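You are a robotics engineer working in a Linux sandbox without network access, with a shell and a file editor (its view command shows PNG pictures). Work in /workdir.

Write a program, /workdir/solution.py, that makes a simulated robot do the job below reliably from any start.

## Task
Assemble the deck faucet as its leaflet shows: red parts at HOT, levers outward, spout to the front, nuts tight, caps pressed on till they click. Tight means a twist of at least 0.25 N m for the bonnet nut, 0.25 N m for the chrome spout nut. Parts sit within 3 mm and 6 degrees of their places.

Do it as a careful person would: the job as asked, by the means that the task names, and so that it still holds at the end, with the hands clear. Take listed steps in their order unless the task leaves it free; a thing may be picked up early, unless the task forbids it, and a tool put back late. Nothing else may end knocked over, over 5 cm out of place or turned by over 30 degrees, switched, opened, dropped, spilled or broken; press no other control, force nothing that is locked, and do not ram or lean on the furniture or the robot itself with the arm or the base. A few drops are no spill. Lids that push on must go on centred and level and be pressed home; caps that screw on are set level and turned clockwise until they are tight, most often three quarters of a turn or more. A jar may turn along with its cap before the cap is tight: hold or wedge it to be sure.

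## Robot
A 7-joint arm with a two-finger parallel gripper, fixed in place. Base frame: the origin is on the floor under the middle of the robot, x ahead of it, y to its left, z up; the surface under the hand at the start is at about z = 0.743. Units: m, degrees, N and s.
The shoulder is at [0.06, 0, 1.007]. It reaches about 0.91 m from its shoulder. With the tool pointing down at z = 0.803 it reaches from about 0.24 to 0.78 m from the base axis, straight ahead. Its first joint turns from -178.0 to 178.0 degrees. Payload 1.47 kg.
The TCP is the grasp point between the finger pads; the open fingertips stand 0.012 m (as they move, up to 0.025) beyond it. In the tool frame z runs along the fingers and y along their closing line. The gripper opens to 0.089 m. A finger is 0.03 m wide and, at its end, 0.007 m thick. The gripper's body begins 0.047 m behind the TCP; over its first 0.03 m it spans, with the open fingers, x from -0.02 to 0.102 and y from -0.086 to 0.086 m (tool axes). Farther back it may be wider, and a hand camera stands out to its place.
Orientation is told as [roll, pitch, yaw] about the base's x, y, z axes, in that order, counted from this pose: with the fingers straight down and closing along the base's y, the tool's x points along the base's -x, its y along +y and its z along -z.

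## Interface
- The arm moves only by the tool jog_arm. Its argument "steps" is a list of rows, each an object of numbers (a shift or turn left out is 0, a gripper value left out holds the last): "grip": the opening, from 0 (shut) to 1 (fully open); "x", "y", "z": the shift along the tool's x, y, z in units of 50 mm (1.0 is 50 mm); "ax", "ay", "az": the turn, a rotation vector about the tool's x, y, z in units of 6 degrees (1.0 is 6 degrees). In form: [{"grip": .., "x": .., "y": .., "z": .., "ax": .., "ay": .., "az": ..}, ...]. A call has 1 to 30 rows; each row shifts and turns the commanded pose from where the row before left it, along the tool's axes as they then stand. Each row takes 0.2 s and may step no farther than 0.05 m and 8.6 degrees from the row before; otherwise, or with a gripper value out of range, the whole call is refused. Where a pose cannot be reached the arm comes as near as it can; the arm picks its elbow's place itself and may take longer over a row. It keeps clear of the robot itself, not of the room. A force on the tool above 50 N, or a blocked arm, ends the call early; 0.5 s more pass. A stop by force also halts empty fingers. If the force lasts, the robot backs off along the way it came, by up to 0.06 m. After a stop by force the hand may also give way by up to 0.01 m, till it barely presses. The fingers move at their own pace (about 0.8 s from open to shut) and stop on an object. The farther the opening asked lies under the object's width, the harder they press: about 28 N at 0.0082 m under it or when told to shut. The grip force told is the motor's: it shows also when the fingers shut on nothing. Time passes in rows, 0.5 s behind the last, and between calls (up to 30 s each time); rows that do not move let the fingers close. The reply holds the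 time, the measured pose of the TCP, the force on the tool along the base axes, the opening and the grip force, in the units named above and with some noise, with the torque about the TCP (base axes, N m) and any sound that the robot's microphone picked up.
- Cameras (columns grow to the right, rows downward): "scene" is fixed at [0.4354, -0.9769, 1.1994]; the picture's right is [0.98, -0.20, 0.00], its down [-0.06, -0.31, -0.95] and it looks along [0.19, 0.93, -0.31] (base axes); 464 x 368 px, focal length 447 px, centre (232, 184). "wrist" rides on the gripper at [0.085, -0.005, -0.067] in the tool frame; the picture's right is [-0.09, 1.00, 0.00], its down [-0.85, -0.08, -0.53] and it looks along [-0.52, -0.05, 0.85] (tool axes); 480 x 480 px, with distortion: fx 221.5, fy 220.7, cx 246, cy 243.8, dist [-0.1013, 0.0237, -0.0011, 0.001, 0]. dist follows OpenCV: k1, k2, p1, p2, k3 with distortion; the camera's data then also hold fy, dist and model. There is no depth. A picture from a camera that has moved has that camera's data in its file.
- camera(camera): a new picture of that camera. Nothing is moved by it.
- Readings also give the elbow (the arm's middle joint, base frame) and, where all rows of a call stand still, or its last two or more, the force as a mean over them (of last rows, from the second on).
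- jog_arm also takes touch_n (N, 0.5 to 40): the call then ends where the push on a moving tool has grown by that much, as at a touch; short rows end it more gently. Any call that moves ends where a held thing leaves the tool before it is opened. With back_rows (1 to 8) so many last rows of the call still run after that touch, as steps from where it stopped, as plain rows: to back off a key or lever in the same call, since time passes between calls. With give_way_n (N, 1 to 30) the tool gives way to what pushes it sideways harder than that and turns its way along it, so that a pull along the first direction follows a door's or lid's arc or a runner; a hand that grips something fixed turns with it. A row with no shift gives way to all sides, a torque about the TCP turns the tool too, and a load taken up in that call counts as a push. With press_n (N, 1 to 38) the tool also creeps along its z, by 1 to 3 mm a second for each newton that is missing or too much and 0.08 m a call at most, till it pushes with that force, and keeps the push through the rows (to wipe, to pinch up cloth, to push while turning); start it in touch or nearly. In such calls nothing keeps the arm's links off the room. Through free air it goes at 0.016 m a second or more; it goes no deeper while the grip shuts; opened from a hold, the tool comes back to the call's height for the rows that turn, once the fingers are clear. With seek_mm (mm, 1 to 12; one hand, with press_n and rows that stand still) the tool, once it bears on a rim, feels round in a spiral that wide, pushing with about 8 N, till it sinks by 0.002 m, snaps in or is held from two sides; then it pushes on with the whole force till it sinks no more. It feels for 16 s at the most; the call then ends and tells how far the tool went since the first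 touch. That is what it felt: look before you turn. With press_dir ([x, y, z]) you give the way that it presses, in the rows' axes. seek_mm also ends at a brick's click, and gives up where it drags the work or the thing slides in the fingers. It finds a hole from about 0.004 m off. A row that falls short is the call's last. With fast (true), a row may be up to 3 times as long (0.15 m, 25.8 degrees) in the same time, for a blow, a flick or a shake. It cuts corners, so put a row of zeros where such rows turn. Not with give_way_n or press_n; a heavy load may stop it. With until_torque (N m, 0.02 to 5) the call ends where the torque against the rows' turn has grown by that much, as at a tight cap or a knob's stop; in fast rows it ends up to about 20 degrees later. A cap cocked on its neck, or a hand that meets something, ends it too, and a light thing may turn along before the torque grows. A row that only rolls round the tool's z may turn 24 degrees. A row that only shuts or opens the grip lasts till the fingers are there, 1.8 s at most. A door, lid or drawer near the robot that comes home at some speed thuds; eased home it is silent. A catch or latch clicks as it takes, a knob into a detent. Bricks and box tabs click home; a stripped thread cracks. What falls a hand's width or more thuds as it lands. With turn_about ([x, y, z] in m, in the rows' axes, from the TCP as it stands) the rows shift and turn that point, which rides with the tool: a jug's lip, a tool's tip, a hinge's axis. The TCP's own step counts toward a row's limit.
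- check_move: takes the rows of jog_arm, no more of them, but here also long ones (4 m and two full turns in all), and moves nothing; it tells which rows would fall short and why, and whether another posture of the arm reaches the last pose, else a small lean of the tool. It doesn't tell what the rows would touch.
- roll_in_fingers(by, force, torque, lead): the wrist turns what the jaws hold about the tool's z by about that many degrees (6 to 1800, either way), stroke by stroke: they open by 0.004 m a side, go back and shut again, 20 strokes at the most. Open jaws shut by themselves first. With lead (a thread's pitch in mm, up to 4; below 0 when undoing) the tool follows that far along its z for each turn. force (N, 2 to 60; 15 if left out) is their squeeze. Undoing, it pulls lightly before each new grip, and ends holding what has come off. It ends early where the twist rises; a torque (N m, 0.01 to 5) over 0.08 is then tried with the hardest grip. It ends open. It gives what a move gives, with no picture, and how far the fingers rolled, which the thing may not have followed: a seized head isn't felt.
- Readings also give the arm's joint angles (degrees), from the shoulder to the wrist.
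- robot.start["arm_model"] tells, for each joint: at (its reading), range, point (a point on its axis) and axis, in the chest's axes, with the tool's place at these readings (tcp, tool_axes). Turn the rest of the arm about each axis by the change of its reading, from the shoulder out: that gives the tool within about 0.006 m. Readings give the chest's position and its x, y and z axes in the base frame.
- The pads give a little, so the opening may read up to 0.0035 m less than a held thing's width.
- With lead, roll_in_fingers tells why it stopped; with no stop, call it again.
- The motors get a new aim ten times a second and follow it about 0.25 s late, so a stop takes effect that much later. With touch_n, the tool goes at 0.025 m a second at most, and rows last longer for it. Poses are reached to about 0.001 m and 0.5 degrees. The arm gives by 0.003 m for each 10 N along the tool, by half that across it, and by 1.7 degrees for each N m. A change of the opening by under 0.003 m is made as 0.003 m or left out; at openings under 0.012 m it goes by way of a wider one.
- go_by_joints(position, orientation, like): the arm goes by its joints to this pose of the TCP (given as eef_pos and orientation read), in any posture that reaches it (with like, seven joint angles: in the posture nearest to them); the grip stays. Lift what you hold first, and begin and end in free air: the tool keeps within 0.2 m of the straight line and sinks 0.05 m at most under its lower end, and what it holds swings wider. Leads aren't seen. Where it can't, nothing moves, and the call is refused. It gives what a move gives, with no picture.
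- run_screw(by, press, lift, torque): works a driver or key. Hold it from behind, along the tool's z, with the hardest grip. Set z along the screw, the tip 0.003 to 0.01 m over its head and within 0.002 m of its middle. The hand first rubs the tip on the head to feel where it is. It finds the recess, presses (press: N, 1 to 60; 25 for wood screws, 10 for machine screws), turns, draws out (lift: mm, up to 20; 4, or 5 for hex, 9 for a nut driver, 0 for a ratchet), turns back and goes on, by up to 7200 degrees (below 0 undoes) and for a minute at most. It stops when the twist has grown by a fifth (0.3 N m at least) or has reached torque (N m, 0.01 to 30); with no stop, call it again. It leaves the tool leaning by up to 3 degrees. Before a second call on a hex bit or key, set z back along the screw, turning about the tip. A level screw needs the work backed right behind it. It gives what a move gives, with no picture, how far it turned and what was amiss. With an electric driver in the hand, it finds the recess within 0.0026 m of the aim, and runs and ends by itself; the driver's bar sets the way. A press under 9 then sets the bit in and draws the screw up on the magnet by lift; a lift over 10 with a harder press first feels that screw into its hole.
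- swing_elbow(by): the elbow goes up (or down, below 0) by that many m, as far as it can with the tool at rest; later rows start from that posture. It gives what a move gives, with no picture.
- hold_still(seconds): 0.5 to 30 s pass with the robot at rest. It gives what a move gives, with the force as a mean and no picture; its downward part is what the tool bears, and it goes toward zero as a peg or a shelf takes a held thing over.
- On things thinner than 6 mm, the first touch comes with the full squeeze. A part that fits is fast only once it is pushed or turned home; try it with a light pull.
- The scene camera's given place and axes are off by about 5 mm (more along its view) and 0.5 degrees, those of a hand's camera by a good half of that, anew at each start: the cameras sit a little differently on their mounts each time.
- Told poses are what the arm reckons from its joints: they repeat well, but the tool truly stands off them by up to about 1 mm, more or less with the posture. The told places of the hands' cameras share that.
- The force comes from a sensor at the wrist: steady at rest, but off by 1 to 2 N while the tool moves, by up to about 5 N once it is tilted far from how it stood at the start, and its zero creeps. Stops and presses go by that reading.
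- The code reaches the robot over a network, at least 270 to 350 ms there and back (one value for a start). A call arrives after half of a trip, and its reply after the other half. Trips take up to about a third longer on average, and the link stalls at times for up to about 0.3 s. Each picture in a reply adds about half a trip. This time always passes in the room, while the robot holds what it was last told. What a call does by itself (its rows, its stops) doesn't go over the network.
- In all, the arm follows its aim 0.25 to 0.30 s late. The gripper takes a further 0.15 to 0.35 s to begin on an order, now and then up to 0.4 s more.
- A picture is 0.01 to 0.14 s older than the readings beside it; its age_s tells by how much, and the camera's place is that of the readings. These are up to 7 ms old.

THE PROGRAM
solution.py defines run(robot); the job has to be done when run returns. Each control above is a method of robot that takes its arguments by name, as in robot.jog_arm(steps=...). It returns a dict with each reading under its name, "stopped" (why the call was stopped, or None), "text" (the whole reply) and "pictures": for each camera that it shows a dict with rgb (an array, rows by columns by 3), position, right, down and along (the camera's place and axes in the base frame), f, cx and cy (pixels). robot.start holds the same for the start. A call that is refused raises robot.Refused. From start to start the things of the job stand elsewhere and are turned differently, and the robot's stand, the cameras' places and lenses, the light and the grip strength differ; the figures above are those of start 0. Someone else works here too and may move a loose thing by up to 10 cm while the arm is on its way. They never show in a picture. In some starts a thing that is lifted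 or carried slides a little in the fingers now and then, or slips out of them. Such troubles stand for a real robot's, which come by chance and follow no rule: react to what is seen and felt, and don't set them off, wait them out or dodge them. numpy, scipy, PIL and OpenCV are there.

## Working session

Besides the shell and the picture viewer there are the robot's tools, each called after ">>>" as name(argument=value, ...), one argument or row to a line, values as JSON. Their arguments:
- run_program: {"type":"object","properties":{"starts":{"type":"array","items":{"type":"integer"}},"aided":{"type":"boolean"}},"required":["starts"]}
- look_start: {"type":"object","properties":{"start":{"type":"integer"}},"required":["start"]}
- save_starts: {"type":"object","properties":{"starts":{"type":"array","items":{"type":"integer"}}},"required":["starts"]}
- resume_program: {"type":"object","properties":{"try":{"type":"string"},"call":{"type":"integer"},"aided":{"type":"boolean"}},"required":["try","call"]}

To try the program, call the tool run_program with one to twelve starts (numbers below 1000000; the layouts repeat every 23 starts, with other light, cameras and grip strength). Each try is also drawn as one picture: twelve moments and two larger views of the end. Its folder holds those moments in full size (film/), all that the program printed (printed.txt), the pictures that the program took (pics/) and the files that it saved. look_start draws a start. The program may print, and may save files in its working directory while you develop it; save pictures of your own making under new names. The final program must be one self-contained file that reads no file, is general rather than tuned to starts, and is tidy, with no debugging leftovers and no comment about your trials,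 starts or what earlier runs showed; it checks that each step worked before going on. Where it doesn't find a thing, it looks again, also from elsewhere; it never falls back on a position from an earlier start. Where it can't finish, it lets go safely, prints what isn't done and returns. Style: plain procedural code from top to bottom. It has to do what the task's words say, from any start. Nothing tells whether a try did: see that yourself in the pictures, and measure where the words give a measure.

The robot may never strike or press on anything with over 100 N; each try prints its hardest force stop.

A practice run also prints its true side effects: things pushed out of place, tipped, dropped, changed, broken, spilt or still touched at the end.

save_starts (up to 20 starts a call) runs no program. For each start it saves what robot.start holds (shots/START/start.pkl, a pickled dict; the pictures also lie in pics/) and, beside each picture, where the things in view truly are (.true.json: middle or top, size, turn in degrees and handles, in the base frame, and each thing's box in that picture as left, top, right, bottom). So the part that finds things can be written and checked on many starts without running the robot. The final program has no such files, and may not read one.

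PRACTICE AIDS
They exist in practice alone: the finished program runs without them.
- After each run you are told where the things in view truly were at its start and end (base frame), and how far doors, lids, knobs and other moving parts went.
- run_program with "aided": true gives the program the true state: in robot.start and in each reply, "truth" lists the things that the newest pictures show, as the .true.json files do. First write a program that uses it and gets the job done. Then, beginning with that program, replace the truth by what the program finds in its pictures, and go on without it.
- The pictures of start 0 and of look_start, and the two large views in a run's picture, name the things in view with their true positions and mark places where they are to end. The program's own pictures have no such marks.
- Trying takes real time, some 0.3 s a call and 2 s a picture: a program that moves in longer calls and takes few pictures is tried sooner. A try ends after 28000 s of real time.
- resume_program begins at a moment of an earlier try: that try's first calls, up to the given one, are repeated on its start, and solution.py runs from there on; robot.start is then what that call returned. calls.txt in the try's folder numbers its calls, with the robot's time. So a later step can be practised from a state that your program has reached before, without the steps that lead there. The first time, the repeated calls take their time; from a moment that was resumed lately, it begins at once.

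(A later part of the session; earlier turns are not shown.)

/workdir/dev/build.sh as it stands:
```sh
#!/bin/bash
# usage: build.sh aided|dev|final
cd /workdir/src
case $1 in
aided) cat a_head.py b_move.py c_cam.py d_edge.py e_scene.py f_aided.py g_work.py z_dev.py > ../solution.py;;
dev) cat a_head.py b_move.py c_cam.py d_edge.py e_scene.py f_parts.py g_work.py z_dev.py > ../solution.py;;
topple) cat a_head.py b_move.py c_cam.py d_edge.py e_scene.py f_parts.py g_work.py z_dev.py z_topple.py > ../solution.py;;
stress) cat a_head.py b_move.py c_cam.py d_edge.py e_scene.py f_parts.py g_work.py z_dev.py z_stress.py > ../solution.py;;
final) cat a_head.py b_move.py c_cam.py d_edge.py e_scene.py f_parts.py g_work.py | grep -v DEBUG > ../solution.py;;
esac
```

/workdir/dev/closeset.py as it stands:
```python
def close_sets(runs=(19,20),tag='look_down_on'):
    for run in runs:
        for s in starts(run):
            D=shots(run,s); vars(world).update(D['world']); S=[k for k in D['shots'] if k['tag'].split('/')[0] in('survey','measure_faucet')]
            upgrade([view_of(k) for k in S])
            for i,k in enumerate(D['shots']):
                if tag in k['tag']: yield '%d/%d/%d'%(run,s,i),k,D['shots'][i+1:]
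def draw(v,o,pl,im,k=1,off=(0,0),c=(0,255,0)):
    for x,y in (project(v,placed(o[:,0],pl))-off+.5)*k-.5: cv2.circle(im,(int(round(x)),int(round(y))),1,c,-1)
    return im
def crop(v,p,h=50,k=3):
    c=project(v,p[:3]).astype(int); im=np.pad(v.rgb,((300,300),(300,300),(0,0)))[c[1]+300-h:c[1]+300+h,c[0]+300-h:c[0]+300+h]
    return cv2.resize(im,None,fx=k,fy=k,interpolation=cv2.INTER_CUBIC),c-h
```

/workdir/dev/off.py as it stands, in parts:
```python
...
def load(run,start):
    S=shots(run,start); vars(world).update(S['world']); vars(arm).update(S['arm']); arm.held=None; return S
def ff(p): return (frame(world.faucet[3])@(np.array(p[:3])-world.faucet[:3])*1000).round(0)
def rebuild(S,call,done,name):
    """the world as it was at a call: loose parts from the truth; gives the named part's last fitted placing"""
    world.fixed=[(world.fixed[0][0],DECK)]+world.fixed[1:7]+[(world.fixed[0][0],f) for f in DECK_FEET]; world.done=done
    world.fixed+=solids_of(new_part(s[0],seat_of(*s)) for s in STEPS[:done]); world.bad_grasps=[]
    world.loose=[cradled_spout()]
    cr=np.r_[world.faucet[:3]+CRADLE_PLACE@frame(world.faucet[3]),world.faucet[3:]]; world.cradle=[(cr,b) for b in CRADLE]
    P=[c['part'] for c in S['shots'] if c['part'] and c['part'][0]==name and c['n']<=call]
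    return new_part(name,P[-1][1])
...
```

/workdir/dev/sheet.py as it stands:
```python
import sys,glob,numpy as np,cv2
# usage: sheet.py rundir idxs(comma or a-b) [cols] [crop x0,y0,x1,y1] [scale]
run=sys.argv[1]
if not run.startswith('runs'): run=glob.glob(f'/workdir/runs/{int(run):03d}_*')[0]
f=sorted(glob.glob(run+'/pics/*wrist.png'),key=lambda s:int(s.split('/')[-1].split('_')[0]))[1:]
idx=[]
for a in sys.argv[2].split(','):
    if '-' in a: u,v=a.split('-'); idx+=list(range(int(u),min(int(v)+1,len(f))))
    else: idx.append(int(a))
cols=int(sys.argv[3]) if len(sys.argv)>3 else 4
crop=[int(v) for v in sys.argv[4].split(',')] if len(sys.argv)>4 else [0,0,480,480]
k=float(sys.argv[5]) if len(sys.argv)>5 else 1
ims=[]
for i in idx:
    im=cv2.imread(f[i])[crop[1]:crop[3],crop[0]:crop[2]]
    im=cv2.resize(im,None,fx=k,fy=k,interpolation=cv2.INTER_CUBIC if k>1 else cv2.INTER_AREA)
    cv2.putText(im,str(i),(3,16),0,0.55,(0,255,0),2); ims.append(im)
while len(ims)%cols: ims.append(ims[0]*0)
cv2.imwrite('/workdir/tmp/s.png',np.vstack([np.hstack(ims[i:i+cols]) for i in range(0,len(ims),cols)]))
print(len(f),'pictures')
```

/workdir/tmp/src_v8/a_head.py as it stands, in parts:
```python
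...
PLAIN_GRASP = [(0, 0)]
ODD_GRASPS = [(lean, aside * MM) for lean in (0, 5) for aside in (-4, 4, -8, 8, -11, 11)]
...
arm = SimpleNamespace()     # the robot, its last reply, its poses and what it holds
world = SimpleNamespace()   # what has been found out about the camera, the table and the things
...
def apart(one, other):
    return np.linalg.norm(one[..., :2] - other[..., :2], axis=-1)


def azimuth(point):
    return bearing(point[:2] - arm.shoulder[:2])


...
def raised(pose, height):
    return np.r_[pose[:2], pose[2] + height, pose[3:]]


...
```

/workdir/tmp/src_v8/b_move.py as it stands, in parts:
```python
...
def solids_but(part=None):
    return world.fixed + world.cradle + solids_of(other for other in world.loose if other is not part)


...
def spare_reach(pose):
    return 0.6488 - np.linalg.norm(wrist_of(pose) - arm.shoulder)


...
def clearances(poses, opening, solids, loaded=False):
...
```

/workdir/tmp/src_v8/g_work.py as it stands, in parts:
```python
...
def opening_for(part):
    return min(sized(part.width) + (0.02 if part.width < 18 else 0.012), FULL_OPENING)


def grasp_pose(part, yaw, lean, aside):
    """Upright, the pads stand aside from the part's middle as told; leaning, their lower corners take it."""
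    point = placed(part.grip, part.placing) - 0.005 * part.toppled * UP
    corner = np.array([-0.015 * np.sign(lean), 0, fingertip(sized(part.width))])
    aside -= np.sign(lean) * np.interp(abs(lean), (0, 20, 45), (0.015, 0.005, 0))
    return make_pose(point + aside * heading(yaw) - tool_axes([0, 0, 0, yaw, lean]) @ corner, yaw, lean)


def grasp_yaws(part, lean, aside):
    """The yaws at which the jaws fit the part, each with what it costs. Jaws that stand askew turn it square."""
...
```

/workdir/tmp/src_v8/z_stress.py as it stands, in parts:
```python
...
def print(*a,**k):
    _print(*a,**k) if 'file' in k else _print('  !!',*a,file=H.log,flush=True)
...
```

>>> run_program(
  starts=[308,309,310,311,312,313,314,315],
)

```text
start 308: the program ran to its end; ended at 438 s after 183 calls; force stops 0; side effects: none; picture: runs/065_start308/film.png
truly, at the start (base frame, m): rubber valve seat middle [0.577, -0.027, 0.757], turned -153.0 degrees; red valve cartridge middle [0.626, 0.132, 0.776], turned -71.0 degrees; chrome valve cover middle [0.671, -0.029, 0.765], turned -109.0 degrees; faucet lever middle [0.829, 0.119, 0.757], turned -35.0 degrees; white bearing ring middle [0.437, -0.129, 0.753], turned -80.0 degrees; rubber valve seat middle [0.57, -0.371, 0.757], turned -125.0 degrees; blue valve cartridge middle [0.544, -0.439, 0.776], turned -139.0 degrees; chrome valve cover middle [0.679, -0.539, 0.765], turned -135.0 degrees; faucet lever middle [0.456, -0.562, 0.757], turned -9.0 degrees; white bearing ring middle [0.381, -0.314, 0.753], turned -133.0 degrees; swing spout middle [0.489, -0.204, 0.782], turned -19.0 degrees; bonnet nut middle [0.449, 0.018, 0.757], turned -112.0 degrees; red index button middle [0.429, -0.435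, 0.756], turned -94.0 degrees; bonnet nut middle [0.503, -0.515, 0.757], turned -112.0 degrees; blue index button middle [0.679, 0.035, 0.756], turned -72.0 degrees; chrome spout nut middle [0.776, 0.066, 0.755], turned -109.0 degrees
truly, at the end (base frame, m): rubber valve seat middle [0.577, -0.027, 0.757], turned -153.0 degrees; red valve cartridge middle [0.626, 0.132, 0.776], turned -71.0 degrees; chrome valve cover middle [0.671, -0.029, 0.765], turned -109.0 degrees; faucet lever middle [0.829, 0.119, 0.757], turned -35.0 degrees; white bearing ring middle [0.437, -0.129, 0.753], turned -80.0 degrees; rubber valve seat middle [0.57, -0.371, 0.757], turned -125.0 degrees; blue valve cartridge middle [0.544, -0.439, 0.776], turned -139.0 degrees; chrome valve cover middle [0.679, -0.539, 0.765], turned -135.0 degrees; faucet lever middle [0.456, -0.562, 0.757], turned -9.0 degrees; white bearing ring middle [0.381, -0.314, 0.753], turned -133.0 degrees; swing spout middle [0.489, -0.204, 0.782], turned -19.0 degrees; bonnet nut middle [0.449, 0.018, 0.757], turned -112.0 degrees; red index button middle [0.429, -0.435, 0.756], turned -94.0 degrees; bonnet nut middle [0.503, -0.515, 0.757], turned -112.0 degrees; blue index button middle [0.679, 0.035, 0.756], turned -72.0 degrees; chrome spout nut middle [0.776, 0.066, 0.755], turned -109.0 degrees
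Stopped: the spout was not found. Not done: seat at HOT, seat at COLD, red cartridge at HOT, blue cartridge at COLD, bonnet nut at HOT, bonnet nut at COLD, cover at HOT, cover at COLD, lever at HOT, lever at COLD, red button at HOT, blue button at COLD, ring at the post, spout at the post, ring at the post, spout nut at the post, cap at the post

start 309: the program ran to its end; ended at 1532 s after 639 calls; force stops 0; side effects: none; picture: runs/065_start309/film.png
truly, at the start (base frame, m): rubber valve seat middle [0.661, 0.217, 0.747], turned -112.0 degrees; red valve cartridge middle [0.614, -0.265, 0.767], turned -92.0 degrees; chrome valve cover middle [0.631, 0.108, 0.755], turned -106.0 degrees; faucet lever middle [0.552, 0.289, 0.747], turned 27.0 degrees; white bearing ring middle [0.482, 0.069, 0.743], turned -91.0 degrees; rubber valve seat middle [0.562, -0.298, 0.747], turned -80.0 degrees; blue valve cartridge middle [0.684, 0.262, 0.767], turned -115.0 degrees; chrome valve cover middle [0.741, -0.347, 0.755], turned -87.0 degrees; faucet lever middle [0.779, -0.433, 0.747], turned 9.0 degrees; white bearing ring middle [0.526, -0.267, 0.743], turned -66.0 degrees; swing spout middle [0.532, -0.07, 0.776], turned 2.0 degrees; bonnet nut middle [0.601, 0.196, 0.746], turned -59.0 degrees; red index button middle [0.582, -0.41, 0.745], turned -108.0 degrees; bonnet nut middle [0.651, -0.405, 0.746], turned -101.0 degrees; blue index button middle [0.533, 0.234, 0.745], turned -128.0 degrees; chrome spout nut middle [0.779, 0.254, 0.745], turned -87.0 degrees
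truly, at the end (base frame, m): chrome valve cover middle [0.649, 0.04, 0.833], turned -113.0 degrees; faucet lever middle [0.647, 0.068, 0.86], turned 92.0 degrees; white bearing ring middle [0.652, -0.067, 0.829], turned -99.0 degrees; chrome valve cover middle [0.657, -0.175, 0.833], turned -58.0 degrees; faucet lever middle [0.658, -0.202, 0.86], turned -87.0 degrees; white bearing ring middle [0.653, -0.067, 0.873], turned -39.0 degrees; swing spout middle [0.583, -0.069, 0.858], turned -89.0 degrees; red index button middle [0.648, 0.041, 0.876], turned -69.0 degrees; blue index button middle [0.657, -0.175, 0.876], turned -155.0 degrees; chrome spout nut middle [0.652, -0.067, 0.884], turned 164.0 degrees; black dome cap middle [0.652, -0.067, 0.9], turned -66.0 degrees; faucet leaflet middle [0.887, -0.061, 0.882], turned -91.0 degrees
Trying again: the bonnet nut slipped out of the fingers.
Trying again: the lever slipped out of the fingers.
Trying again: the spout slipped out of the fingers.

start 310: the program ran to its end; ended at 1184 s after 502 calls; force stops 0; side effects: none; picture: runs/065_start310/film.png
truly, at the start (base frame, m): rubber valve seat middle [0.457, 0.034, 0.745], turned -96.0 degrees; red valve cartridge middle [0.654, -0.341, 0.764], turned -75.0 degrees; chrome valve cover middle [0.749, 0.131, 0.753], turned -83.0 degrees; faucet lever middle [0.685, 0.271, 0.745], turned -1.0 degrees; white bearing ring middle [0.519, -0.012, 0.741], turned -102.0 degrees; rubber valve seat middle [0.588, -0.366, 0.745], turned -89.0 degrees; blue valve cartridge middle [0.637, 0.221, 0.764], turned -180.0 degrees; chrome valve cover middle [0.771, -0.421, 0.753], turned -121.0 degrees; faucet lever middle [0.597, -0.504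, 0.745], turned -14.0 degrees; white bearing ring middle [0.562, 0.058, 0.741], turned -103.0 degrees; swing spout middle [0.559, -0.118, 0.773], turned -3.0 degrees; bonnet nut middle [0.68, 0.109, 0.745], turned -102.0 degrees; red index button middle [0.487, -0.335, 0.744], turned -121.0 degrees; bonnet nut middle [0.659, -0.412, 0.745], turned -90.0 degrees; blue index button middle [0.481, -0.216, 0.744], turned -105.0 degrees; chrome spout nut middle [0.779, 0.202, 0.743], turned -83.0 degrees
truly, at the end (base frame, m): chrome valve cover middle [0.684, -0.024, 0.829], turned -98.0 degrees; faucet lever middle [0.684, 0.002, 0.855], turned 87.0 degrees; white bearing ring middle [0.679, -0.126, 0.825], turned -93.0 degrees; chrome valve cover middle [0.675, -0.228, 0.829], turned -92.0 degrees; faucet lever middle [0.673, -0.254, 0.855], turned -93.0 degrees; white bearing ring middle [0.679, -0.126, 0.867], turned -114.0 degrees; swing spout middle [0.613, -0.122, 0.853], turned -94.0 degrees; red index button middle [0.683, -0.024, 0.87], turned -85.0 degrees; blue index button middle [0.674, -0.227, 0.87], turned -76.0 degrees; chrome spout nut middle [0.678, -0.126, 0.877], turned 21.0 degrees; black dome cap middle [0.678, -0.126, 0.892], turned -49.0 degrees; faucet leaflet middle [0.91, -0.129, 0.87], turned -93.0 degrees

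start 311: the program ran to its end; ended at 1597 s after 672 calls; force stops 0; side effects: none; picture: runs/065_start311/film.png
truly, at the start (base frame, m): rubber valve seat middle [0.551, -0.111, 0.758], turned -127.0 degrees; red valve cartridge middle [0.441, -0.556, 0.778], turned -112.0 degrees; chrome valve cover middle [0.645, -0.172, 0.767], turned -151.0 degrees; faucet lever middle [0.796, -0.136, 0.758], turned -54.0 degrees; white bearing ring middle [0.554, -0.212, 0.754], turned -159.0 degrees; rubber valve seat middle [0.397, -0.529, 0.758], turned -88.0 degrees; blue valve cartridge middle [0.719, -0.118, 0.778], turned -168.0 degrees; chrome valve cover middle [0.412, -0.748, 0.767], turned -103.0 degrees; faucet lever middle [0.246, -0.681, 0.758], turned -4.0 degrees; white bearing ring middle [0.328, -0.302, 0.754], turned -168.0 degrees; swing spout middle [0.432, -0.34, 0.787], turned -31.0 degrees; bonnet nut middle [0.671, -0.3, 0.758], turned -117.0 degrees; red index button middle [0.307, -0.588, 0.756], turned -110.0 degrees; bonnet nut middle [0.368, -0.654, 0.758], turned -96.0 degrees; blue index button middle [0.51, -0.177, 0.756], turned -136.0 degrees; chrome spout nut middle [0.808, -0.3, 0.756], turned -114.0 degrees
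truly, at the end (base frame, m): chrome valve cover middle [0.59, -0.312, 0.844], turned -166.0 degrees; faucet lever middle [0.603, -0.289, 0.871], turned 60.0 degrees; white bearing ring middle [0.533, -0.404, 0.84], turned 98.0 degrees; chrome valve cover middle [0.478, -0.496, 0.844], turned -71.0 degrees; faucet lever middle [0.463, -0.519, 0.871], turned -120.0 degrees; white bearing ring middle [0.533, -0.405, 0.884], turned -151.0 degrees; swing spout middle [0.474, -0.367, 0.869], turned -123.0 degrees; red index button middle [0.589, -0.313, 0.887], turned -75.0 degrees; blue index button middle [0.478, -0.496, 0.887], turned -137.0 degrees; chrome spout nut middle [0.533, -0.404, 0.895], turned 161.0 degrees; black dome cap middle [0.533, -0.404, 0.91], turned -106.0 degrees; faucet leaflet middle [0.7, -0.581, 0.887], turned -121.0 degrees
Trying again: the spout did not go home at the post.
Trying again: the spout is not where it was.
Trying again: the spout is not where it was.
Trying again: the cap slipped out of the fingers.

start 312: the program ran to its end; ended at 1334 s after 543 calls; force stops 0; side effects: none; picture: runs/065_start312/film.png
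truly, at the start (base frame, m): rubber valve seat middle [0.543, -0.271, 0.746], turned -73.0 degrees; red valve cartridge middle [0.583, -0.357, 0.766], turned -83.0 degrees; chrome valve cover middle [0.719, -0.001, 0.755], turned -82.0 degrees; faucet lever middle [0.597, 0.248, 0.746], turned -4.0 degrees; white bearing ring middle [0.423, -0.1, 0.742], turned -107.0 degrees; rubber valve seat middle [0.638, 0.036, 0.746], turned -87.0 degrees; blue valve cartridge middle [0.507, 0.127, 0.766], turned -88.0 degrees; chrome valve cover middle [0.735, -0.46, 0.755], turned -112.0 degrees; faucet lever middle [0.54, -0.501, 0.746], turned 10.0 degrees; white bearing ring middle [0.466, -0.326, 0.742], turned -88.0 degrees; swing spout middle [0.504, -0.136, 0.775], turned -3.0 degrees; bonnet nut middle [0.368, -0.274, 0.746], turned -94.0 degrees; red index button middle [0.412, -0.351, 0.745], turned -66.0 degrees; bonnet nut middle [0.602, -0.444, 0.746], turned -93.0 degrees; blue index button middle [0.641, 0.164, 0.745], turned -69.0 degrees; chrome spout nut middle [0.801, 0.114, 0.744], turned -97.0 degrees
truly, at the end (base frame, m): chrome valve cover middle [0.629, -0.04, 0.831], turned -123.0 degrees; faucet lever middle [0.63, -0.012, 0.858], turned 87.0 degrees; white bearing ring middle [0.624, -0.144, 0.827], turned -96.0 degrees; chrome valve cover middle [0.619, -0.249, 0.831], turned -81.0 degrees; faucet lever middle [0.617, -0.276, 0.858], turned -93.0 degrees; white bearing ring middle [0.624, -0.144, 0.871], turned -55.0 degrees; swing spout middle [0.555, -0.139, 0.856], turned -94.0 degrees; red index button middle [0.628, -0.039, 0.873], turned -25.0 degrees; blue index button middle [0.619, -0.249, 0.873], turned -80.0 degrees; chrome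 spout nut middle [0.623, -0.144, 0.881], turned 30.0 degrees; black dome cap middle [0.623, -0.144, 0.896], turned 105.0 degrees; faucet leaflet middle [0.855, -0.194, 0.877], turned -92.0 degrees
Trying again: the cap slipped out of the fingers.

start 313: the program ran to its end; ended at 1211 s after 520 calls; force stops 0; side effects: none; picture: runs/065_start313/film.png
truly, at the start (base frame, m): rubber valve seat middle [0.496, -0.211, 0.754], turned -151.0 degrees; red valve cartridge middle [0.604, -0.265, 0.771], turned -85.0 degrees; chrome valve cover middle [0.681, -0.301, 0.761], turned -131.0 degrees; faucet lever middle [0.697, -0.12, 0.754], turned -35.0 degrees; white bearing ring middle [0.504, -0.298, 0.75], turned -145.0 degrees; rubber valve seat middle [0.325, -0.667, 0.754], turned -110.0 degrees; blue valve cartridge middle [0.392, -0.617, 0.771], turned -136.0 degrees; chrome valve cover middle [0.388, -0.749, 0.761], turned -153.0 degrees; faucet lever middle [0.27, -0.807, 0.754], turned -42.0 degrees; white bearing ring middle [0.288, -0.499, 0.75], turned -154.0 degrees; swing spout middle [0.4, -0.403, 0.779], turned -36.0 degrees; bonnet nut middle [0.631, -0.404, 0.753], turned -94.0 degrees; red index button middle [0.255, -0.634, 0.752], turned -96.0 degrees; bonnet nut middle [0.227, -0.593, 0.753], turned -115.0 degrees; blue index button middle [0.53, -0.224, 0.752], turned -89.0 degrees; chrome spout nut middle [0.636, -0.186, 0.752], turned -117.0 degrees
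truly, at the end (base frame, m): chrome valve cover middle [0.551, -0.398, 0.835], turned -141.0 degrees; faucet lever middle [0.566, -0.379, 0.859], turned 54.0 degrees; white bearing ring middle [0.496, -0.475, 0.831], turned -172.0 degrees; chrome valve cover middle [0.442, -0.552, 0.835], turned -132.0 degrees; faucet lever middle [0.427, -0.571, 0.859], turned -126.0 degrees; white bearing ring middle [0.496, -0.475, 0.87], turned -126.0 degrees; swing spout middle [0.448, -0.438, 0.857], turned -127.0 degrees; red index button middle [0.551, -0.398, 0.873], turned -61.0 degrees; blue index button middle [0.441, -0.551, 0.873], turned -99.0 degrees; chrome spout nut middle [0.496, -0.475, 0.88], turned 118.0 degrees; black dome cap middle [0.496, -0.475, 0.893], turned -87.0 degrees
Trying again: the cover is no longer where it was.
Trying again: the cover is not where it was.

start 314: the program ran to its end; ended at 1373 s after 592 calls; force stops 0; side effects: none; picture: runs/065_start314/film.png
truly, at the start (base frame, m): rubber valve seat middle [0.532, 0.231, 0.755], turned -102.0 degrees; red valve cartridge middle [0.701, 0.352, 0.774], turned -44.0 degrees; chrome valve cover middle [0.685, 0.203, 0.763], turned -52.0 degrees; faucet lever middle [0.727, 0.395, 0.755], turned -20.0 degrees; white bearing ring middle [0.471, 0.101, 0.751], turned -79.0 degrees; blue valve cartridge middle [0.639, -0.182, 0.774], turned -87.0 degrees; chrome valve cover middle [0.789, -0.301, 0.763], turned -59.0 degrees; faucet lever middle [0.639, -0.403, 0.755], turned 46.0 degrees; white bearing ring middle [0.583, -0.16, 0.751], turned -68.0 degrees; swing spout middle [0.559, -0.004, 0.782], turned 12.0 degrees; bonnet nut middle [0.585, 0.18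, 0.755], turned -92.0 degrees; red index button middle [0.499, -0.152, 0.754], turned -111.0 degrees; bonnet nut middle [0.715, -0.29, 0.755], turned -96.0 degrees; blue index button middle [0.571, 0.314, 0.754], turned -106.0 degrees; chrome spout nut middle [0.638, -0.281, 0.753], turned -103.0 degrees; black dome cap middle [0.825, 0.301, 0.755], turned -86.0 degrees
truly, at the end (base frame, m): chrome valve cover middle [0.662, 0.108, 0.838], turned -64.0 degrees; faucet lever middle [0.658, 0.133, 0.863], turned 97.0 degrees; white bearing ring middle [0.674, 0.009, 0.875], turned -87.0 degrees; chrome valve cover middle [0.687, -0.089, 0.838], turned -23.0 degrees; faucet lever middle [0.689, -0.114, 0.863], turned -84.0 degrees; white bearing ring middle [0.673, 0.009, 0.834], turned -43.0 degrees; swing spout middle [0.61, 0.002, 0.861], turned -84.0 degrees; red index button middle [0.661, 0.108, 0.878], turned -86.0 degrees; blue index button middle [0.686, -0.089, 0.878], turned -132.0 degrees; chrome spout nut middle [0.674, 0.009, 0.885], turned 15.0 degrees; black dome cap middle [0.674, 0.009, 0.9], turned -99.0 degrees
Trying again: the seat is no longer where it was.
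Trying again: the seat is not where it was.
Trying again: the cover did not go home at COLD.

start 315: the program ran to its end; ended at 1147 s after 491 calls; force stops 0; side effects: none; picture: runs/065_start315/film.png
truly, at the start (base frame, m): rubber valve seat middle [0.54, 0.096, 0.746], turned -99.0 degrees; red valve cartridge middle [0.548, 0.217, 0.765], turned -81.0 degrees; chrome valve cover middle [0.677, 0.092, 0.754], turned -120.0 degrees; faucet lever middle [0.741, 0.217, 0.746], turned -13.0 degrees; white bearing ring middle [0.45, -0.009, 0.742], turned -72.0 degrees; rubber valve seat middle [0.445, -0.188, 0.746], turned -78.0 degrees; blue valve cartridge middle [0.584, -0.324, 0.765], turned -127.0 degrees; chrome valve cover middle [0.601, -0.501, 0.754], turned -77.0 degrees; faucet lever middle [0.692, -0.516, 0.746], turned -26.0 degrees; white bearing ring middle [0.535, -0.27, 0.742], turned -111.0 degrees; swing spout middle [0.52, -0.13, 0.774], turned -7.0 degrees; bonnet nut middle [0.726, -0.024, 0.745], turned -110.0 degrees; red index button middle [0.729, -0.38, 0.744], turned -95.0 degrees; bonnet nut middle [0.456, -0.341, 0.745], turned -88.0 degrees; chrome spout nut middle [0.742, 0.121, 0.744], turned -89.0 degrees; black dome cap middle [0.621, 0.167, 0.746], turned -55.0 degrees
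truly, at the end (base frame, m): chrome valve cover middle [0.653, -0.046, 0.83], turned -135.0 degrees; faucet lever middle [0.656, -0.02, 0.856], turned 83.0 degrees; white bearing ring middle [0.639, -0.148, 0.868], turned -80.0 degrees; chrome valve cover middle [0.626, -0.249, 0.83], turned -43.0 degrees; faucet lever middle [0.623, -0.275, 0.856], turned -98.0 degrees; white bearing ring middle [0.639, -0.148, 0.826], turned 66.0 degrees; swing spout middle [0.573, -0.137, 0.854], turned -99.0 degrees; red index button middle [0.652, -0.046, 0.871], turned -74.0 degrees; blue index button middle [0.626, -0.249, 0.871], turned -116.0 degrees; chrome spout nut middle [0.639, -0.147, 0.879], turned -135.0 degrees; black dome cap middle [0.639, -0.147, 0.894], turned -81.0 degrees; faucet leaflet middle [0.864, -0.158, 0.866], turned -97.0 degrees
```

```bash
cd /workdir && dev/build.sh dev && ls runs/065_start308/pics | head -50 | tr '\n' ' '; python3 dev/sheet.py runs/065_start308 16-19 4
```

```text
000_scene.json 000_scene.png 000_wrist.json 000_wrist.png 005_wrist.json 005_wrist.png 007_wrist.json 007_wrist.png 010_wrist.json 010_wrist.png 012_wrist.json 012_wrist.png 015_wrist.json 015_wrist.png 017_wrist.json 017_wrist.png 020_wrist.json 020_wrist.png 023_wrist.json 023_wrist.png 026_wrist.json 026_wrist.png 029_wrist.json 029_wrist.png 031_wrist.json 031_wrist.png 034_wrist.json 034_wrist.png 036_wrist.json 036_wrist.png 039_wrist.json 039_wrist.png 042_wrist.json 042_wrist.png 044_wrist.json 044_wrist.png 047_wrist.json 047_wrist.png 051_wrist.json 051_wrist.png 054_wrist.json 054_wrist.png 056_wrist.json 056_wrist.png 059_wrist.json 059_wrist.png 061_wrist.json 061_wrist.png 064_wrist.json 064_wrist.png 71 pictures
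```

>>> run_program(
  starts=[308,311,314],
  aided=true,
)

```text
start 308: the program ran to its end; ended at 444 s after 185 calls; force stops 0; side effects: none; picture: runs/066_start308/film.png
truly, at the start (base frame, m): rubber valve seat middle [0.577, -0.027, 0.757], turned -153.0 degrees; red valve cartridge middle [0.626, 0.132, 0.776], turned -71.0 degrees; chrome valve cover middle [0.671, -0.029, 0.765], turned -109.0 degrees; faucet lever middle [0.829, 0.119, 0.757], turned -35.0 degrees; white bearing ring middle [0.437, -0.129, 0.753], turned -80.0 degrees; rubber valve seat middle [0.57, -0.371, 0.757], turned -125.0 degrees; blue valve cartridge middle [0.544, -0.439, 0.776], turned -139.0 degrees; chrome valve cover middle [0.679, -0.539, 0.765], turned -135.0 degrees; faucet lever middle [0.456, -0.562, 0.757], turned -9.0 degrees; white bearing ring middle [0.381, -0.314, 0.753], turned -133.0 degrees; swing spout middle [0.489, -0.204, 0.782], turned -19.0 degrees; bonnet nut middle [0.449, 0.018, 0.757], turned -112.0 degrees; red index button middle [0.429, -0.435, 0.756], turned -94.0 degrees; bonnet nut middle [0.503, -0.515, 0.757], turned -112.0 degrees; blue index button middle [0.679, 0.035, 0.756], turned -72.0 degrees; chrome spout nut middle [0.776, 0.066, 0.755], turned -109.0 degrees
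truly, at the end (base frame, m): rubber valve seat middle [0.577, -0.027, 0.757], turned -153.0 degrees; red valve cartridge middle [0.626, 0.132, 0.776], turned -71.0 degrees; chrome valve cover middle [0.671, -0.029, 0.765], turned -109.0 degrees; faucet lever middle [0.829, 0.119, 0.757], turned -35.0 degrees; white bearing ring middle [0.437, -0.129, 0.753], turned -80.0 degrees; rubber valve seat middle [0.57, -0.371, 0.757], turned -125.0 degrees; blue valve cartridge middle [0.544, -0.439, 0.776], turned -139.0 degrees; chrome valve cover middle [0.679, -0.539, 0.765], turned -135.0 degrees; faucet lever middle [0.456, -0.562, 0.757], turned -9.0 degrees; white bearing ring middle [0.381, -0.314, 0.753], turned -133.0 degrees; swing spout middle [0.489, -0.204, 0.782], turned -19.0 degrees; bonnet nut middle [0.449, 0.018, 0.757], turned -112.0 degrees; red index button middle [0.429, -0.435, 0.756], turned -94.0 degrees; bonnet nut middle [0.503, -0.515, 0.757], turned -112.0 degrees; blue index button middle [0.679, 0.035, 0.756], turned -72.0 degrees; chrome spout nut middle [0.776, 0.066, 0.755], turned -109.0 degrees
181 Stopped: the spout was not found. Not done: seat at HOT, seat at COLD, red

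start 311: the program ran to its end; ended at 1390 s after 579 calls; force stops 0; side effects: none; picture: runs/066_start311/film.png
truly, at the start (base frame, m): rubber valve seat middle [0.551, -0.111, 0.758], turned -127.0 degrees; red valve cartridge middle [0.441, -0.556, 0.778], turned -112.0 degrees; chrome valve cover middle [0.645, -0.172, 0.767], turned -151.0 degrees; faucet lever middle [0.796, -0.136, 0.758], turned -54.0 degrees; white bearing ring middle [0.554, -0.212, 0.754], turned -159.0 degrees; rubber valve seat middle [0.397, -0.529, 0.758], turned -88.0 degrees; blue valve cartridge middle [0.719, -0.118, 0.778], turned -168.0 degrees; chrome valve cover middle [0.412, -0.748, 0.767], turned -103.0 degrees; faucet lever middle [0.246, -0.681, 0.758], turned -4.0 degrees; white bearing ring middle [0.328, -0.302, 0.754], turned -168.0 degrees; swing spout middle [0.432, -0.34, 0.787], turned -31.0 degrees; bonnet nut middle [0.671, -0.3, 0.758], turned -117.0 degrees; red index button middle [0.307, -0.588, 0.756], turned -110.0 degrees; bonnet nut middle [0.368, -0.654, 0.758], turned -96.0 degrees; blue index button middle [0.51, -0.177, 0.756], turned -136.0 degrees; chrome spout nut middle [0.808, -0.3, 0.756], turned -114.0 degrees
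truly, at the end (base frame, m): red valve cartridge middle [0.589, -0.313, 0.86], turned -121.0 degrees; chrome valve cover middle [0.589, -0.313, 0.844], turned -166.0 degrees; faucet lever middle [0.603, -0.289, 0.87], turned 59.0 degrees; white bearing ring middle [0.554, -0.212, 0.754], turned -159.0 degrees; blue valve cartridge middle [0.477, -0.496, 0.86], turned -121.0 degrees; chrome valve cover middle [0.478, -0.496, 0.844], turned -71.0 degrees; faucet lever middle [0.474, -0.639, 0.761], turned -54.0 degrees; white bearing ring middle [0.328, -0.302, 0.754], turned -168.0 degrees; swing spout middle [0.432, -0.34, 0.787], turned -31.0 degrees; red index button middle [0.307, -0.588, 0.756], turned -110.0 degrees; blue index button middle [0.51, -0.177, 0.756], turned -136.0 degrees; chrome spout nut middle [0.58, -0.013, 0.756], turned -94.0 degrees; black dome cap middle [0.292, -0.486, 0.758], turned -134.0 degrees
122 the bonnet nut slipped out of the fingers.
388 the lever slipped out of the fingers.
417 the hand cannot get at the lever.
438 the hand cannot get at the lever.
459 the hand cannot get at the lever.
483 the hand cannot get at the lever.
512 the hand cannot get at the lever.
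533 the hand cannot get at the lever.
554 the hand cannot get at the lever.
575 the hand cannot get at the lever.
575 Stopped: it failed too often. Not done: lever at COLD, red button at H

start 314: the program ran to its end; ended at 1231 s after 533 calls; force stops 0; side effects: none; picture: runs/066_start314/film.png
truly, at the start (base frame, m): rubber valve seat middle [0.532, 0.231, 0.755], turned -102.0 degrees; red valve cartridge middle [0.701, 0.352, 0.774], turned -44.0 degrees; chrome valve cover middle [0.685, 0.203, 0.763], turned -52.0 degrees; faucet lever middle [0.727, 0.395, 0.755], turned -20.0 degrees; white bearing ring middle [0.471, 0.101, 0.751], turned -79.0 degrees; blue valve cartridge middle [0.639, -0.182, 0.774], turned -87.0 degrees; chrome valve cover middle [0.789, -0.301, 0.763], turned -59.0 degrees; faucet lever middle [0.639, -0.403, 0.755], turned 46.0 degrees; white bearing ring middle [0.583, -0.16, 0.751], turned -68.0 degrees; swing spout middle [0.559, -0.004, 0.782], turned 12.0 degrees; bonnet nut middle [0.585, 0.18, 0.755], turned -92.0 degrees; red index button middle [0.499, -0.152, 0.754], turned -111.0 degrees; bonnet nut middle [0.715, -0.29, 0.755], turned -96.0 degrees; blue index button middle [0.571, 0.314, 0.754], turned -106.0 degrees; chrome spout nut middle [0.638, -0.281, 0.753], turned -103.0 degrees; black dome cap middle [0.825, 0.301, 0.755], turned -86.0 degrees
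truly, at the end (base frame, m): chrome valve cover middle [0.662, 0.108, 0.838], turned -64.0 degrees; faucet lever middle [0.658, 0.133, 0.863], turned 97.0 degrees; white bearing ring middle [0.674, 0.009, 0.875], turned -86.0 degrees; chrome valve cover middle [0.687, -0.089, 0.838], turned -31.0 degrees; faucet lever middle [0.689, -0.114, 0.863], turned -83.0 degrees; white bearing ring middle [0.674, 0.009, 0.834], turned -41.0 degrees; swing spout middle [0.61, 0.002, 0.861], turned -84.0 degrees; red index button middle [0.661, 0.108, 0.878], turned -87.0 degrees; blue index button middle [0.686, -0.089, 0.878], turned -131.0 degrees; chrome spout nut middle [0.674, 0.009, 0.885], turned 15.0 degrees; black dome cap middle [0.674, 0.009, 0.9], turned -98.0 degrees
```

View /workdir/tmp/s.png

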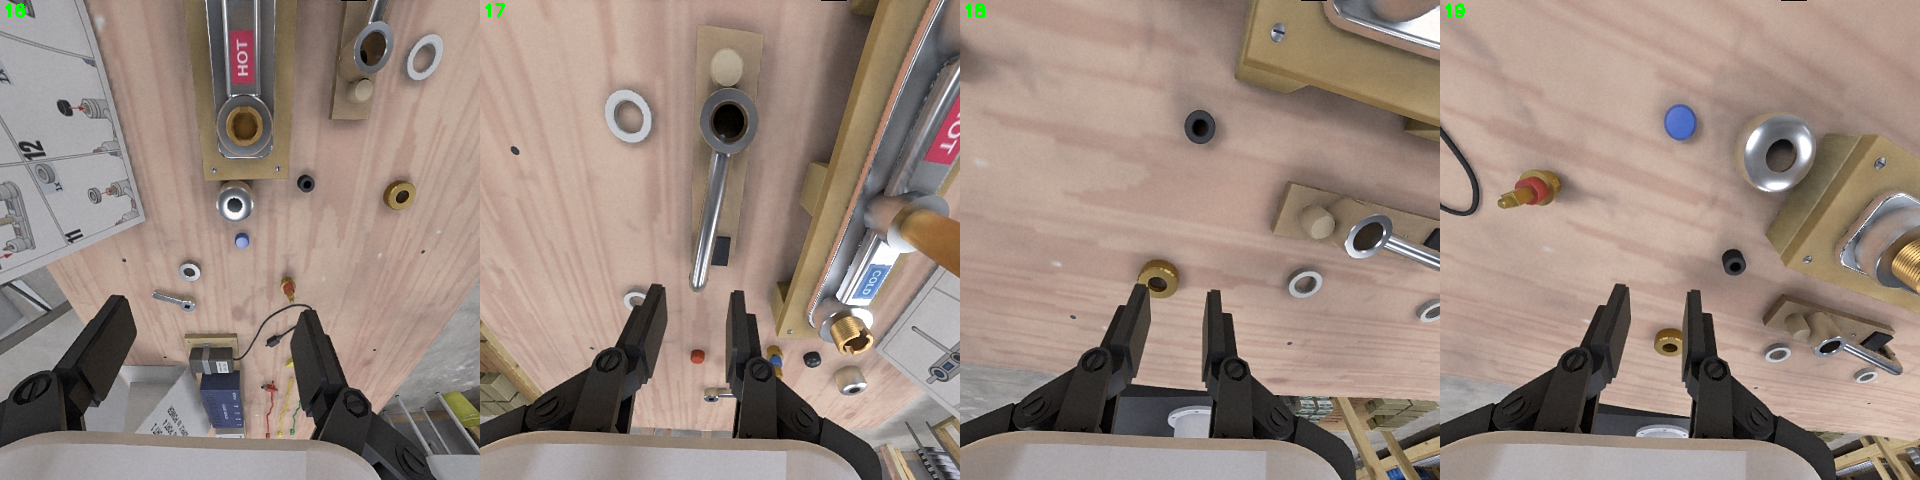

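```bash
cd /workdir && grep -E 'guess spout ' runs/066_start308/log.txt | cut -c1-200 | head -12; echo; awk '/^38[4-9] /{p=1} /^44[0-9] /{p=0} p' runs/066_start311/log.txt | cut -c1-250 | grep -v 'find_missing/look_from' | head -30; cat dev/pics.py
```

```text
  guess spout 0.00 [ 0.511 -0.126] -> lever r0 m1.22 l0.45 q0.33 e8 [ -5. -11.] | spout r0 m1.21 l0.49 q0.53 e67 [ -1. -18.]
  guess spout nut 0.90 [0.775 0.066] -> spout nut r0 m1.79 l0.90 q0.58 e25 [ 1. -0.] | ring r0 m1.08 l0.53 q0.50 e21 [ 0. -0.]
  guess spout 0.57 [ 0.951 -0.053] -> spout r0 m1.49 l0.72 q0.33 e19 [ 47. -48.]
  guess spout 0.00 [ 0.553 -0.28 ] -> 
  guess spout 0.00 [ 0.562 -0.238] -> 
  guess spout 0.00 [ 0.581 -0.156] -> 
  guess spout 0.00 [ 0.59  -0.114] -> 
  guess spout 0.00 [ 0.553 -0.28 ] -> 
  guess spout 0.00 [ 0.562 -0.238] -> 
  guess spout 0.00 [ 0.581 -0.156] -> 
  guess spout 0.00 [ 0.59  -0.114] -> 
  guess spout 0.00 [ 0.553 -0.28 ] -> 

384 921.4 fit/fetch/take/move lever [0.2189, -0.6799, 0.7947] [-0.1, -0.1, 175.6] F [-0.1, -0.7, 0.3] Tz -0.01 o 0.0404  TRUE [0.246, -0.681, 0.758] -4.0 tilt 0
385 923.7 fit/fetch/take/feel_towards lever [0.2186, -0.6804, 0.7768] [-0.1, -0.1, 175.6] F [0.0, -0.5, 0.5] Tz -0.02 o 0.0404  TRUE [0.246, -0.681, 0.758] -4.0 tilt 0
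386 925.6 fit/fetch/take/close_on/set_grip lever [0.2186, -0.6804, 0.777] [-0.1, -0.1, 175.6] F [0.1, -1.1, 0.5] Tz -0.02 o 0.0284  TRUE [0.246, -0.681, 0.758] -3.0 tilt 0
387 926.9 fit/fetch/take/move lever [0.2183, -0.68, 0.8029] [-0.1, -0.1, 175.6] F [-0.2, -0.8, -0.4] Tz -0.02 o 0.0284  TRUE [0.246, -0.681, 0.784] -3.0 tilt 0
388 931.3 fit/set_on/travel lever [0.4404, -0.5353, 0.9327] [0.0, 0.1, 79.0] F [-0.3, -0.6, 0.4] Tz -0.02 o 0.0 stopped in row 16: the held thing left the tool TRUE [0.489, -0.598, 0.761] -55.0 tilt 90
  !! Trying again: the lever slipped out of the fingers.
389 932.4 back_off None [0.4404, -0.5353, 0.9327] [0.0, 0.1, 79.0] F [0.0, -0.6, 0.2] Tz -0.02 o 0.0  
406 974.3 fit/fetch/find_missing/search/inspect/look_down_on/look_from/travel lever [0.443, -0.5444, 0.9186] [-0.1, 15.2, 126.2] F [-0.4, -0.6, 0.5] Tz 0.01 o 0.0888  TRUE [0.489, -0.598, 0.761] -55.0 tilt 90
407 fit/fetch/find_missing/search/inspect/look_down_on/look_from picture 90
  guess lever 0.82 [ 0.486 -0.577] -> lever r90 m1.70 l0.82 q0.55 e16 [-6.  5.] | lever r-90 m1.56 l0.78 q0.46 e11 [-18.  -5.]
408 977.9 fit/fetch/look_again/inspect/look_down_on/look_from/travel lever [0.4386, -0.5374, 0.918] [0.3, 15.0, 126.3] F [-0.2, -0.5, 0.8] Tz 0.01 o 0.0888  TRUE [0.489, -0.598, 0.761] -55.0 tilt 90
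409 fit/fetch/look_again/inspect/look_down_on/look_from picture 91
  guess lever 0.82 [ 0.481 -0.571] -> lever r90 m1.68 l0.82 q0.52 e15 [0. 0.] | lever r-90 m1.58 l0.79 q0.45 e11 [-13. -10.]
410 982.1 fit/fetch/take/drag_out/set_grip lever [0.4386, -0.5374, 0.9182] [0.3, 15.0, 126.3] F [0.1, -0.3, 0.7] Tz -0.01 o 0.0  TRUE [0.489, -0.598, 0.761] -55.0 tilt 90
411 985.4 fit/fetch/take/drag_out/travel lever [0.4495, -0.5965, 0.832] [0.2, -0.2, 104.0] F [-0.3, -0.6, 0.9] Tz -0.01 o 0.0  TRUE [0.489, -0.598, 0.761] -55.0 tilt 90
412 989.0 fit/fetch/take/drag_out/feel_towards lever [0.4497, -0.5965, 0.8077] [0.2, -0.2, 103.9] F [-0.3, -0.6, 0.7] Tz -0.01 o 0.0  TRUE [0.489, -0.598, 0.761] -55.0 tilt 90
413 992.3 fit/fetch/take/drag_out/feel_towards lever [0.4712, -0.5618, 0.8078] [0.1, -0.1, 103.9] F [-0.3, -0.6, 0.7] Tz -0.01 o 0.0  TRUE [0.489, -0.598, 0.761] -55.0 tilt 90
414 994.6 fit/fetch/take/drag_out/feel_towards lever [0.471, -0.5622, 0.804] [0.1, -0.1, 103.9] F [-0.2, -0.2, 1.5] Tz -0.02 o 0.0 stopped in row 8: touch TRUE [0.49, -0.599, 0.761] -55.0 tilt 90
415 996.5 fit/fetch/take/drag_out lever [0.4712, -0.5626, 0.804] [0.1, 0.0, 103.9] F [-1.0, 0.9, 5.2] Tz -0.03 o 0.0  TRUE [0.49, -0.599, 0.761] -55.0 tilt 90
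416 999.2 fit/fetch/take/drag_out lever [0.4502, -0.5966, 0.8034] [0.0, 0.1, 104.0] F [0.3, 0.4, 4.8] Tz -0.01 o 0.0  TRUE [0.47, -0.634, 0.763] -55.0 tilt 90
417 1000.5 fit/fetch/take/drag_out/move lever [0.4492, -0.596, 0.8212] [0.1, 0.0, 104.0] F [-0.3, -0.5, 0.9] Tz -0.02 o 0.0  TRUE [0.471, -0.635, 0.761] -54.0 tilt 90
  !! Trying again: the hand cannot get at the lever.
418 1005.1 back_off None [0.4326, -0.5708, 0.9789] [0.1, -0.1, 104.0] F [0.0, -0.5, 0.6] Tz -0.02 o 0.0  
435 1048.0 fit/fetch/find_missing/search/inspect/look_down_on/look_from/travel lever [0.4268, -0.5739, 0.8576] [-0.1, 15.1, 123.6] F [-0.2, -0.7, 0.8] Tz 0.02 o 0.0888  TRUE [0.471, -0.635, 0.761] -54.0 tilt 90
436 fit/fetch/find_missing/search/inspect/look_down_on/look_from picture 100
  guess lever 0.86 [ 0.466 -0.609] -> lever r90 m1.68 l0.86 q0.43 e13 [-4.  2.] | lever r-90 m1.56 l0.83 q0.35 e7 [-17. -10.]
437 1051.7 fit/fetch/look_again/inspect/look_down_on/look_from/travel lever [0.4233, -0.5719, 0.8587] [-0.1, 15.1, 123.6] F [-0.4, -0.6, 0.5] Tz 0.01 o 0.0888  TRUE [0.471, -0.635, 0.761] -54.0 tilt 90
438 fit/fetch/look_again/inspect/look_down_on/look_from picture 101
  guess lever 0.86 [ 0.462 -0.607] -> lever r90 m1.69 l0.85 q0.46 e16 [ 0. -0.] | lever r-90 m1.59 l0.82 q0.40 e11 [-12. -10.]
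  !! Trying again: the hand cannot get at the lever.
"""pics.py run:start:call ... : the pictures at these calls, with the part's outline"""
exec(open('dev/off.py').read()); exec(open('dev/closeset.py').read())
ims=[]; K=float(sys.argv[1])
for a in sys.argv[2:]:
    run,s,n=map(int,a.split(':')); D=shots(run,s); vars(world).update(D['world']); k=[k for k in D['shots'] if k['n']<=n][-1]; v=view_of(k)
    if K<=1 or not k['part']: ims.append(label(cv2.resize(v.rgb,(390,390)),a)); continue
    p=new_part(*k['part']); im,off=crop(v,middle_of(p),int(195/K),K); ims.append(label(draw(v,outline_of(p,p.placing,v),p.placing,im,K,off),a))
save(ims,min(4,len(ims)))
```

```bash
cd /workdir && grep -B2 -E 'guess spout 0.57' runs/066_start308/log.txt | cut -c1-100; python3 dev/pics.py 1 66:311:409 66:311:438; python3 - <<'E'
exec(open('/workdir/dev/off.py').read())
S=load(66,311); part=rebuild(S,438,9,'lever'); world.loose=[]
print(part.placing, 'dist',apart(part.placing,arm.shoulder),'az',azimuth(part.placing), ff(part.placing), 'leaflet', ff(world.fixed[4][0]), world.fixed[4][0][3]-world.faucet[3])
solids=solids_but(part)
for lean,aside in PLAIN_GRASP+ODD_GRASPS[:2]+ODD_GRASPS[12:16]:
    for yaw,c in grasp_yaws(part,lean,aside):
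        pose=grasp_pose(part,yaw,lean,aside); print(lean,aside,round(yaw-azimuth(pose)),'spare %.3f'%spare_reach(pose),'room %.3f'%clearances([raised(pose,z) for z in (0,.03,.06,.12)],opening_for(part),solids).min())
E
```

```text
72 185.0 take_stock/search/inspect/look_down_on/look_from/travel spout [0.8231, -0.0427, 0.8908] [-0
73 take_stock/search/inspect/look_down_on/look_from picture 34
  guess spout 0.57 [ 0.951 -0.053] -> spout r0 m1.49 l0.72 q0.33 e19 [ 47. -48.]
[  0.4625  -0.6075   0.7637 303.5143  -6.      90.       1.0613] dist 0.7287099050466535 az -56.48564881553239 [  44. -211.  -47.] leaflet [138. -64. -61.] 0.6599894405976734
0 0 270 spare -0.031 room 0.025
0 0 450 spare -0.031 room 0.025
0 -0.004 270 spare -0.031 room 0.023
0 -0.004 451 spare -0.031 room 0.026
0 0.004 271 spare -0.031 room 0.026
0 0.004 450 spare -0.031 room 0.023
10 0 271 spare -0.032 room 0.022
10 0 450 spare -0.033 room 0.025
15 0 271 spare -0.033 room 0.021
15 0 450 spare -0.034 room 0.026
20 0 271 spare -0.035 room 0.019
20 0 450 spare -0.036 room 0.026
25 0 271 spare -0.037 room 0.016
25 0 450 spare -0.039 room 0.027
```

View /workdir/tmp/s.png

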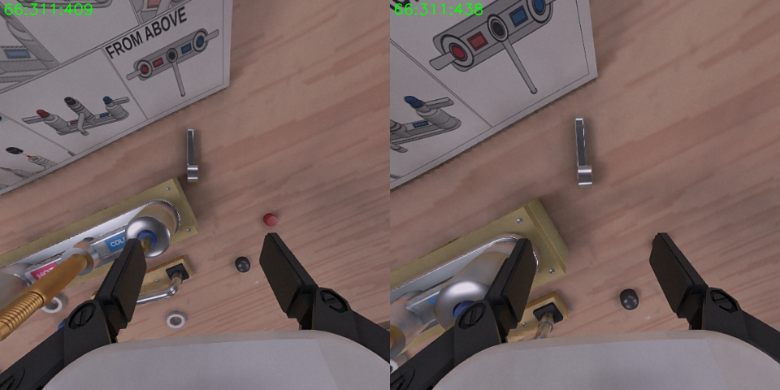

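```bash
cd /workdir && for f in runs/0[3-6]*/log.txt; do grep -m1 'guess spout 0.00' $f | grep -o 'spout r0 m[^|]*' | head -1 | awk -v f=$f '{split(f,a,"start"); printf "%s %s %d\n",$4,$5,(a[2]+0)%23}'; done | sort | uniq | head -14 | tr '\n' ';'; echo; for f in runs/0[3-6]*/log.txt; do grep -m1 'guess spout 0.00' $f | grep -o 'spout r0 m[^|]*' | head -1 | awk '{print $5}'; done | sort | head -8 | tr '\n' ' '; echo; grep -h 'dbg spout {' runs/0[3-6]*/log.txt | awk '{print $NF}' | sort -n | tail -12 | tr '\n' ' '; echo; grep 'dbg cover {' runs/0[3-6]*/log.txt | awk '$NF>4' | cut -c1-100; grep -h 'dbg cover {' runs/0[3-6]*/log.txt | wc -l; python3 - <<'E'
for s in (311,314):
    L=[l.split() for l in open(f'/workdir/runs/065_start{s}/calls.txt') if l[0].isdigit()]
    print(s,[(L[i][0],round(float(L[i][1])-float(L[i-1][1]))) for i in range(60,len(L)) if float(L[i][1])-float(L[i-1][1])>9])
E
```

```text
l0.48 q0.36 18;l0.49 q0.53 9;l0.59 q0.54 9;l0.60 q0.17 8;l0.63 q0.56 4;l0.64 q0.44 1;l0.66 q0.43 13;l0.68 q0.45 22;l0.69 q0.51 21;l0.69 q0.52 22;l0.69 q0.55 22;l0.70 q0.45 8;l0.70 q0.48 18;l0.70 q0.48 8;
q0.17 q0.27 q0.32 q0.33 q0.36 q0.39 q0.39 q0.39 
36.1 36.6 37.0 37.7 38.2 38.5 39.1 39.8 40.0 40.3 40.7 40.9 
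runs/031_start42/log.txt:  dbg cover {} short 27.0
runs/048_start77/log.txt:  dbg cover {} short 61.7
runs/048_start77/log.txt:  dbg cover {'press_n': 9} short 61.6
runs/048_start77/log.txt:  dbg cover {'press_n': 8, 'seek_mm': 3} short 38.7
runs/048_start77/log.txt:  dbg cover {'press_n': 9} short 37.9
runs/048_start77/log.txt:  dbg cover {'press_n': 8, 'seek_mm': 4} short 8.9
runs/048_start77/log.txt:  dbg cover {} short 61.8
runs/048_start77/log.txt:  dbg cover {'press_n': 9} short 61.6
runs/048_start77/log.txt:  dbg cover {'press_n': 8, 'seek_mm': 3} short 9.3
runs/048_start77/log.txt:  dbg cover {'press_n': 9} short 9.0
runs/048_start77/log.txt:  dbg cover {'press_n': 8, 'seek_mm': 4} short 5.7
runs/048_start77/log.txt:  dbg cover {} short 61.6
runs/048_start77/log.txt:  dbg cover {'press_n': 9} short 61.4
runs/048_start77/log.txt:  dbg cover {'press_n': 8, 'seek_mm': 3} short 61.8
runs/048_start77/log.txt:  dbg cover {'press_n': 9} short 61.9
runs/048_start77/log.txt:  dbg cover {'press_n': 8, 'seek_mm': 4} short 9.7
runs/048_start77/log.txt:  dbg cover {} short 62.5
runs/048_start77/log.txt:  dbg cover {'press_n': 9} short 62.5
runs/048_start77/log.txt:  dbg cover {'press_n': 8, 'seek_mm': 3} short 11.1
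runs/048_start77/log.txt:  dbg cover {'press_n': 9} short 11.8
runs/048_start77/log.txt:  dbg cover {'press_n': 8, 'seek_mm': 4} short 10.3
runs/048_start77/log.txt:  dbg cover {} short 62.2
runs/048_start77/log.txt:  dbg cover {'press_n': 9} short 61.9
runs/048_start77/log.txt:  dbg cover {'press_n': 8, 'seek_mm': 3} short 8.4
runs/048_start77/log.txt:  dbg cover {'press_n': 9} short 7.3
128
311 [('75', 11), ('481', 9), ('519', 12), ('540', 12)]
314 [('379', 18)]
```

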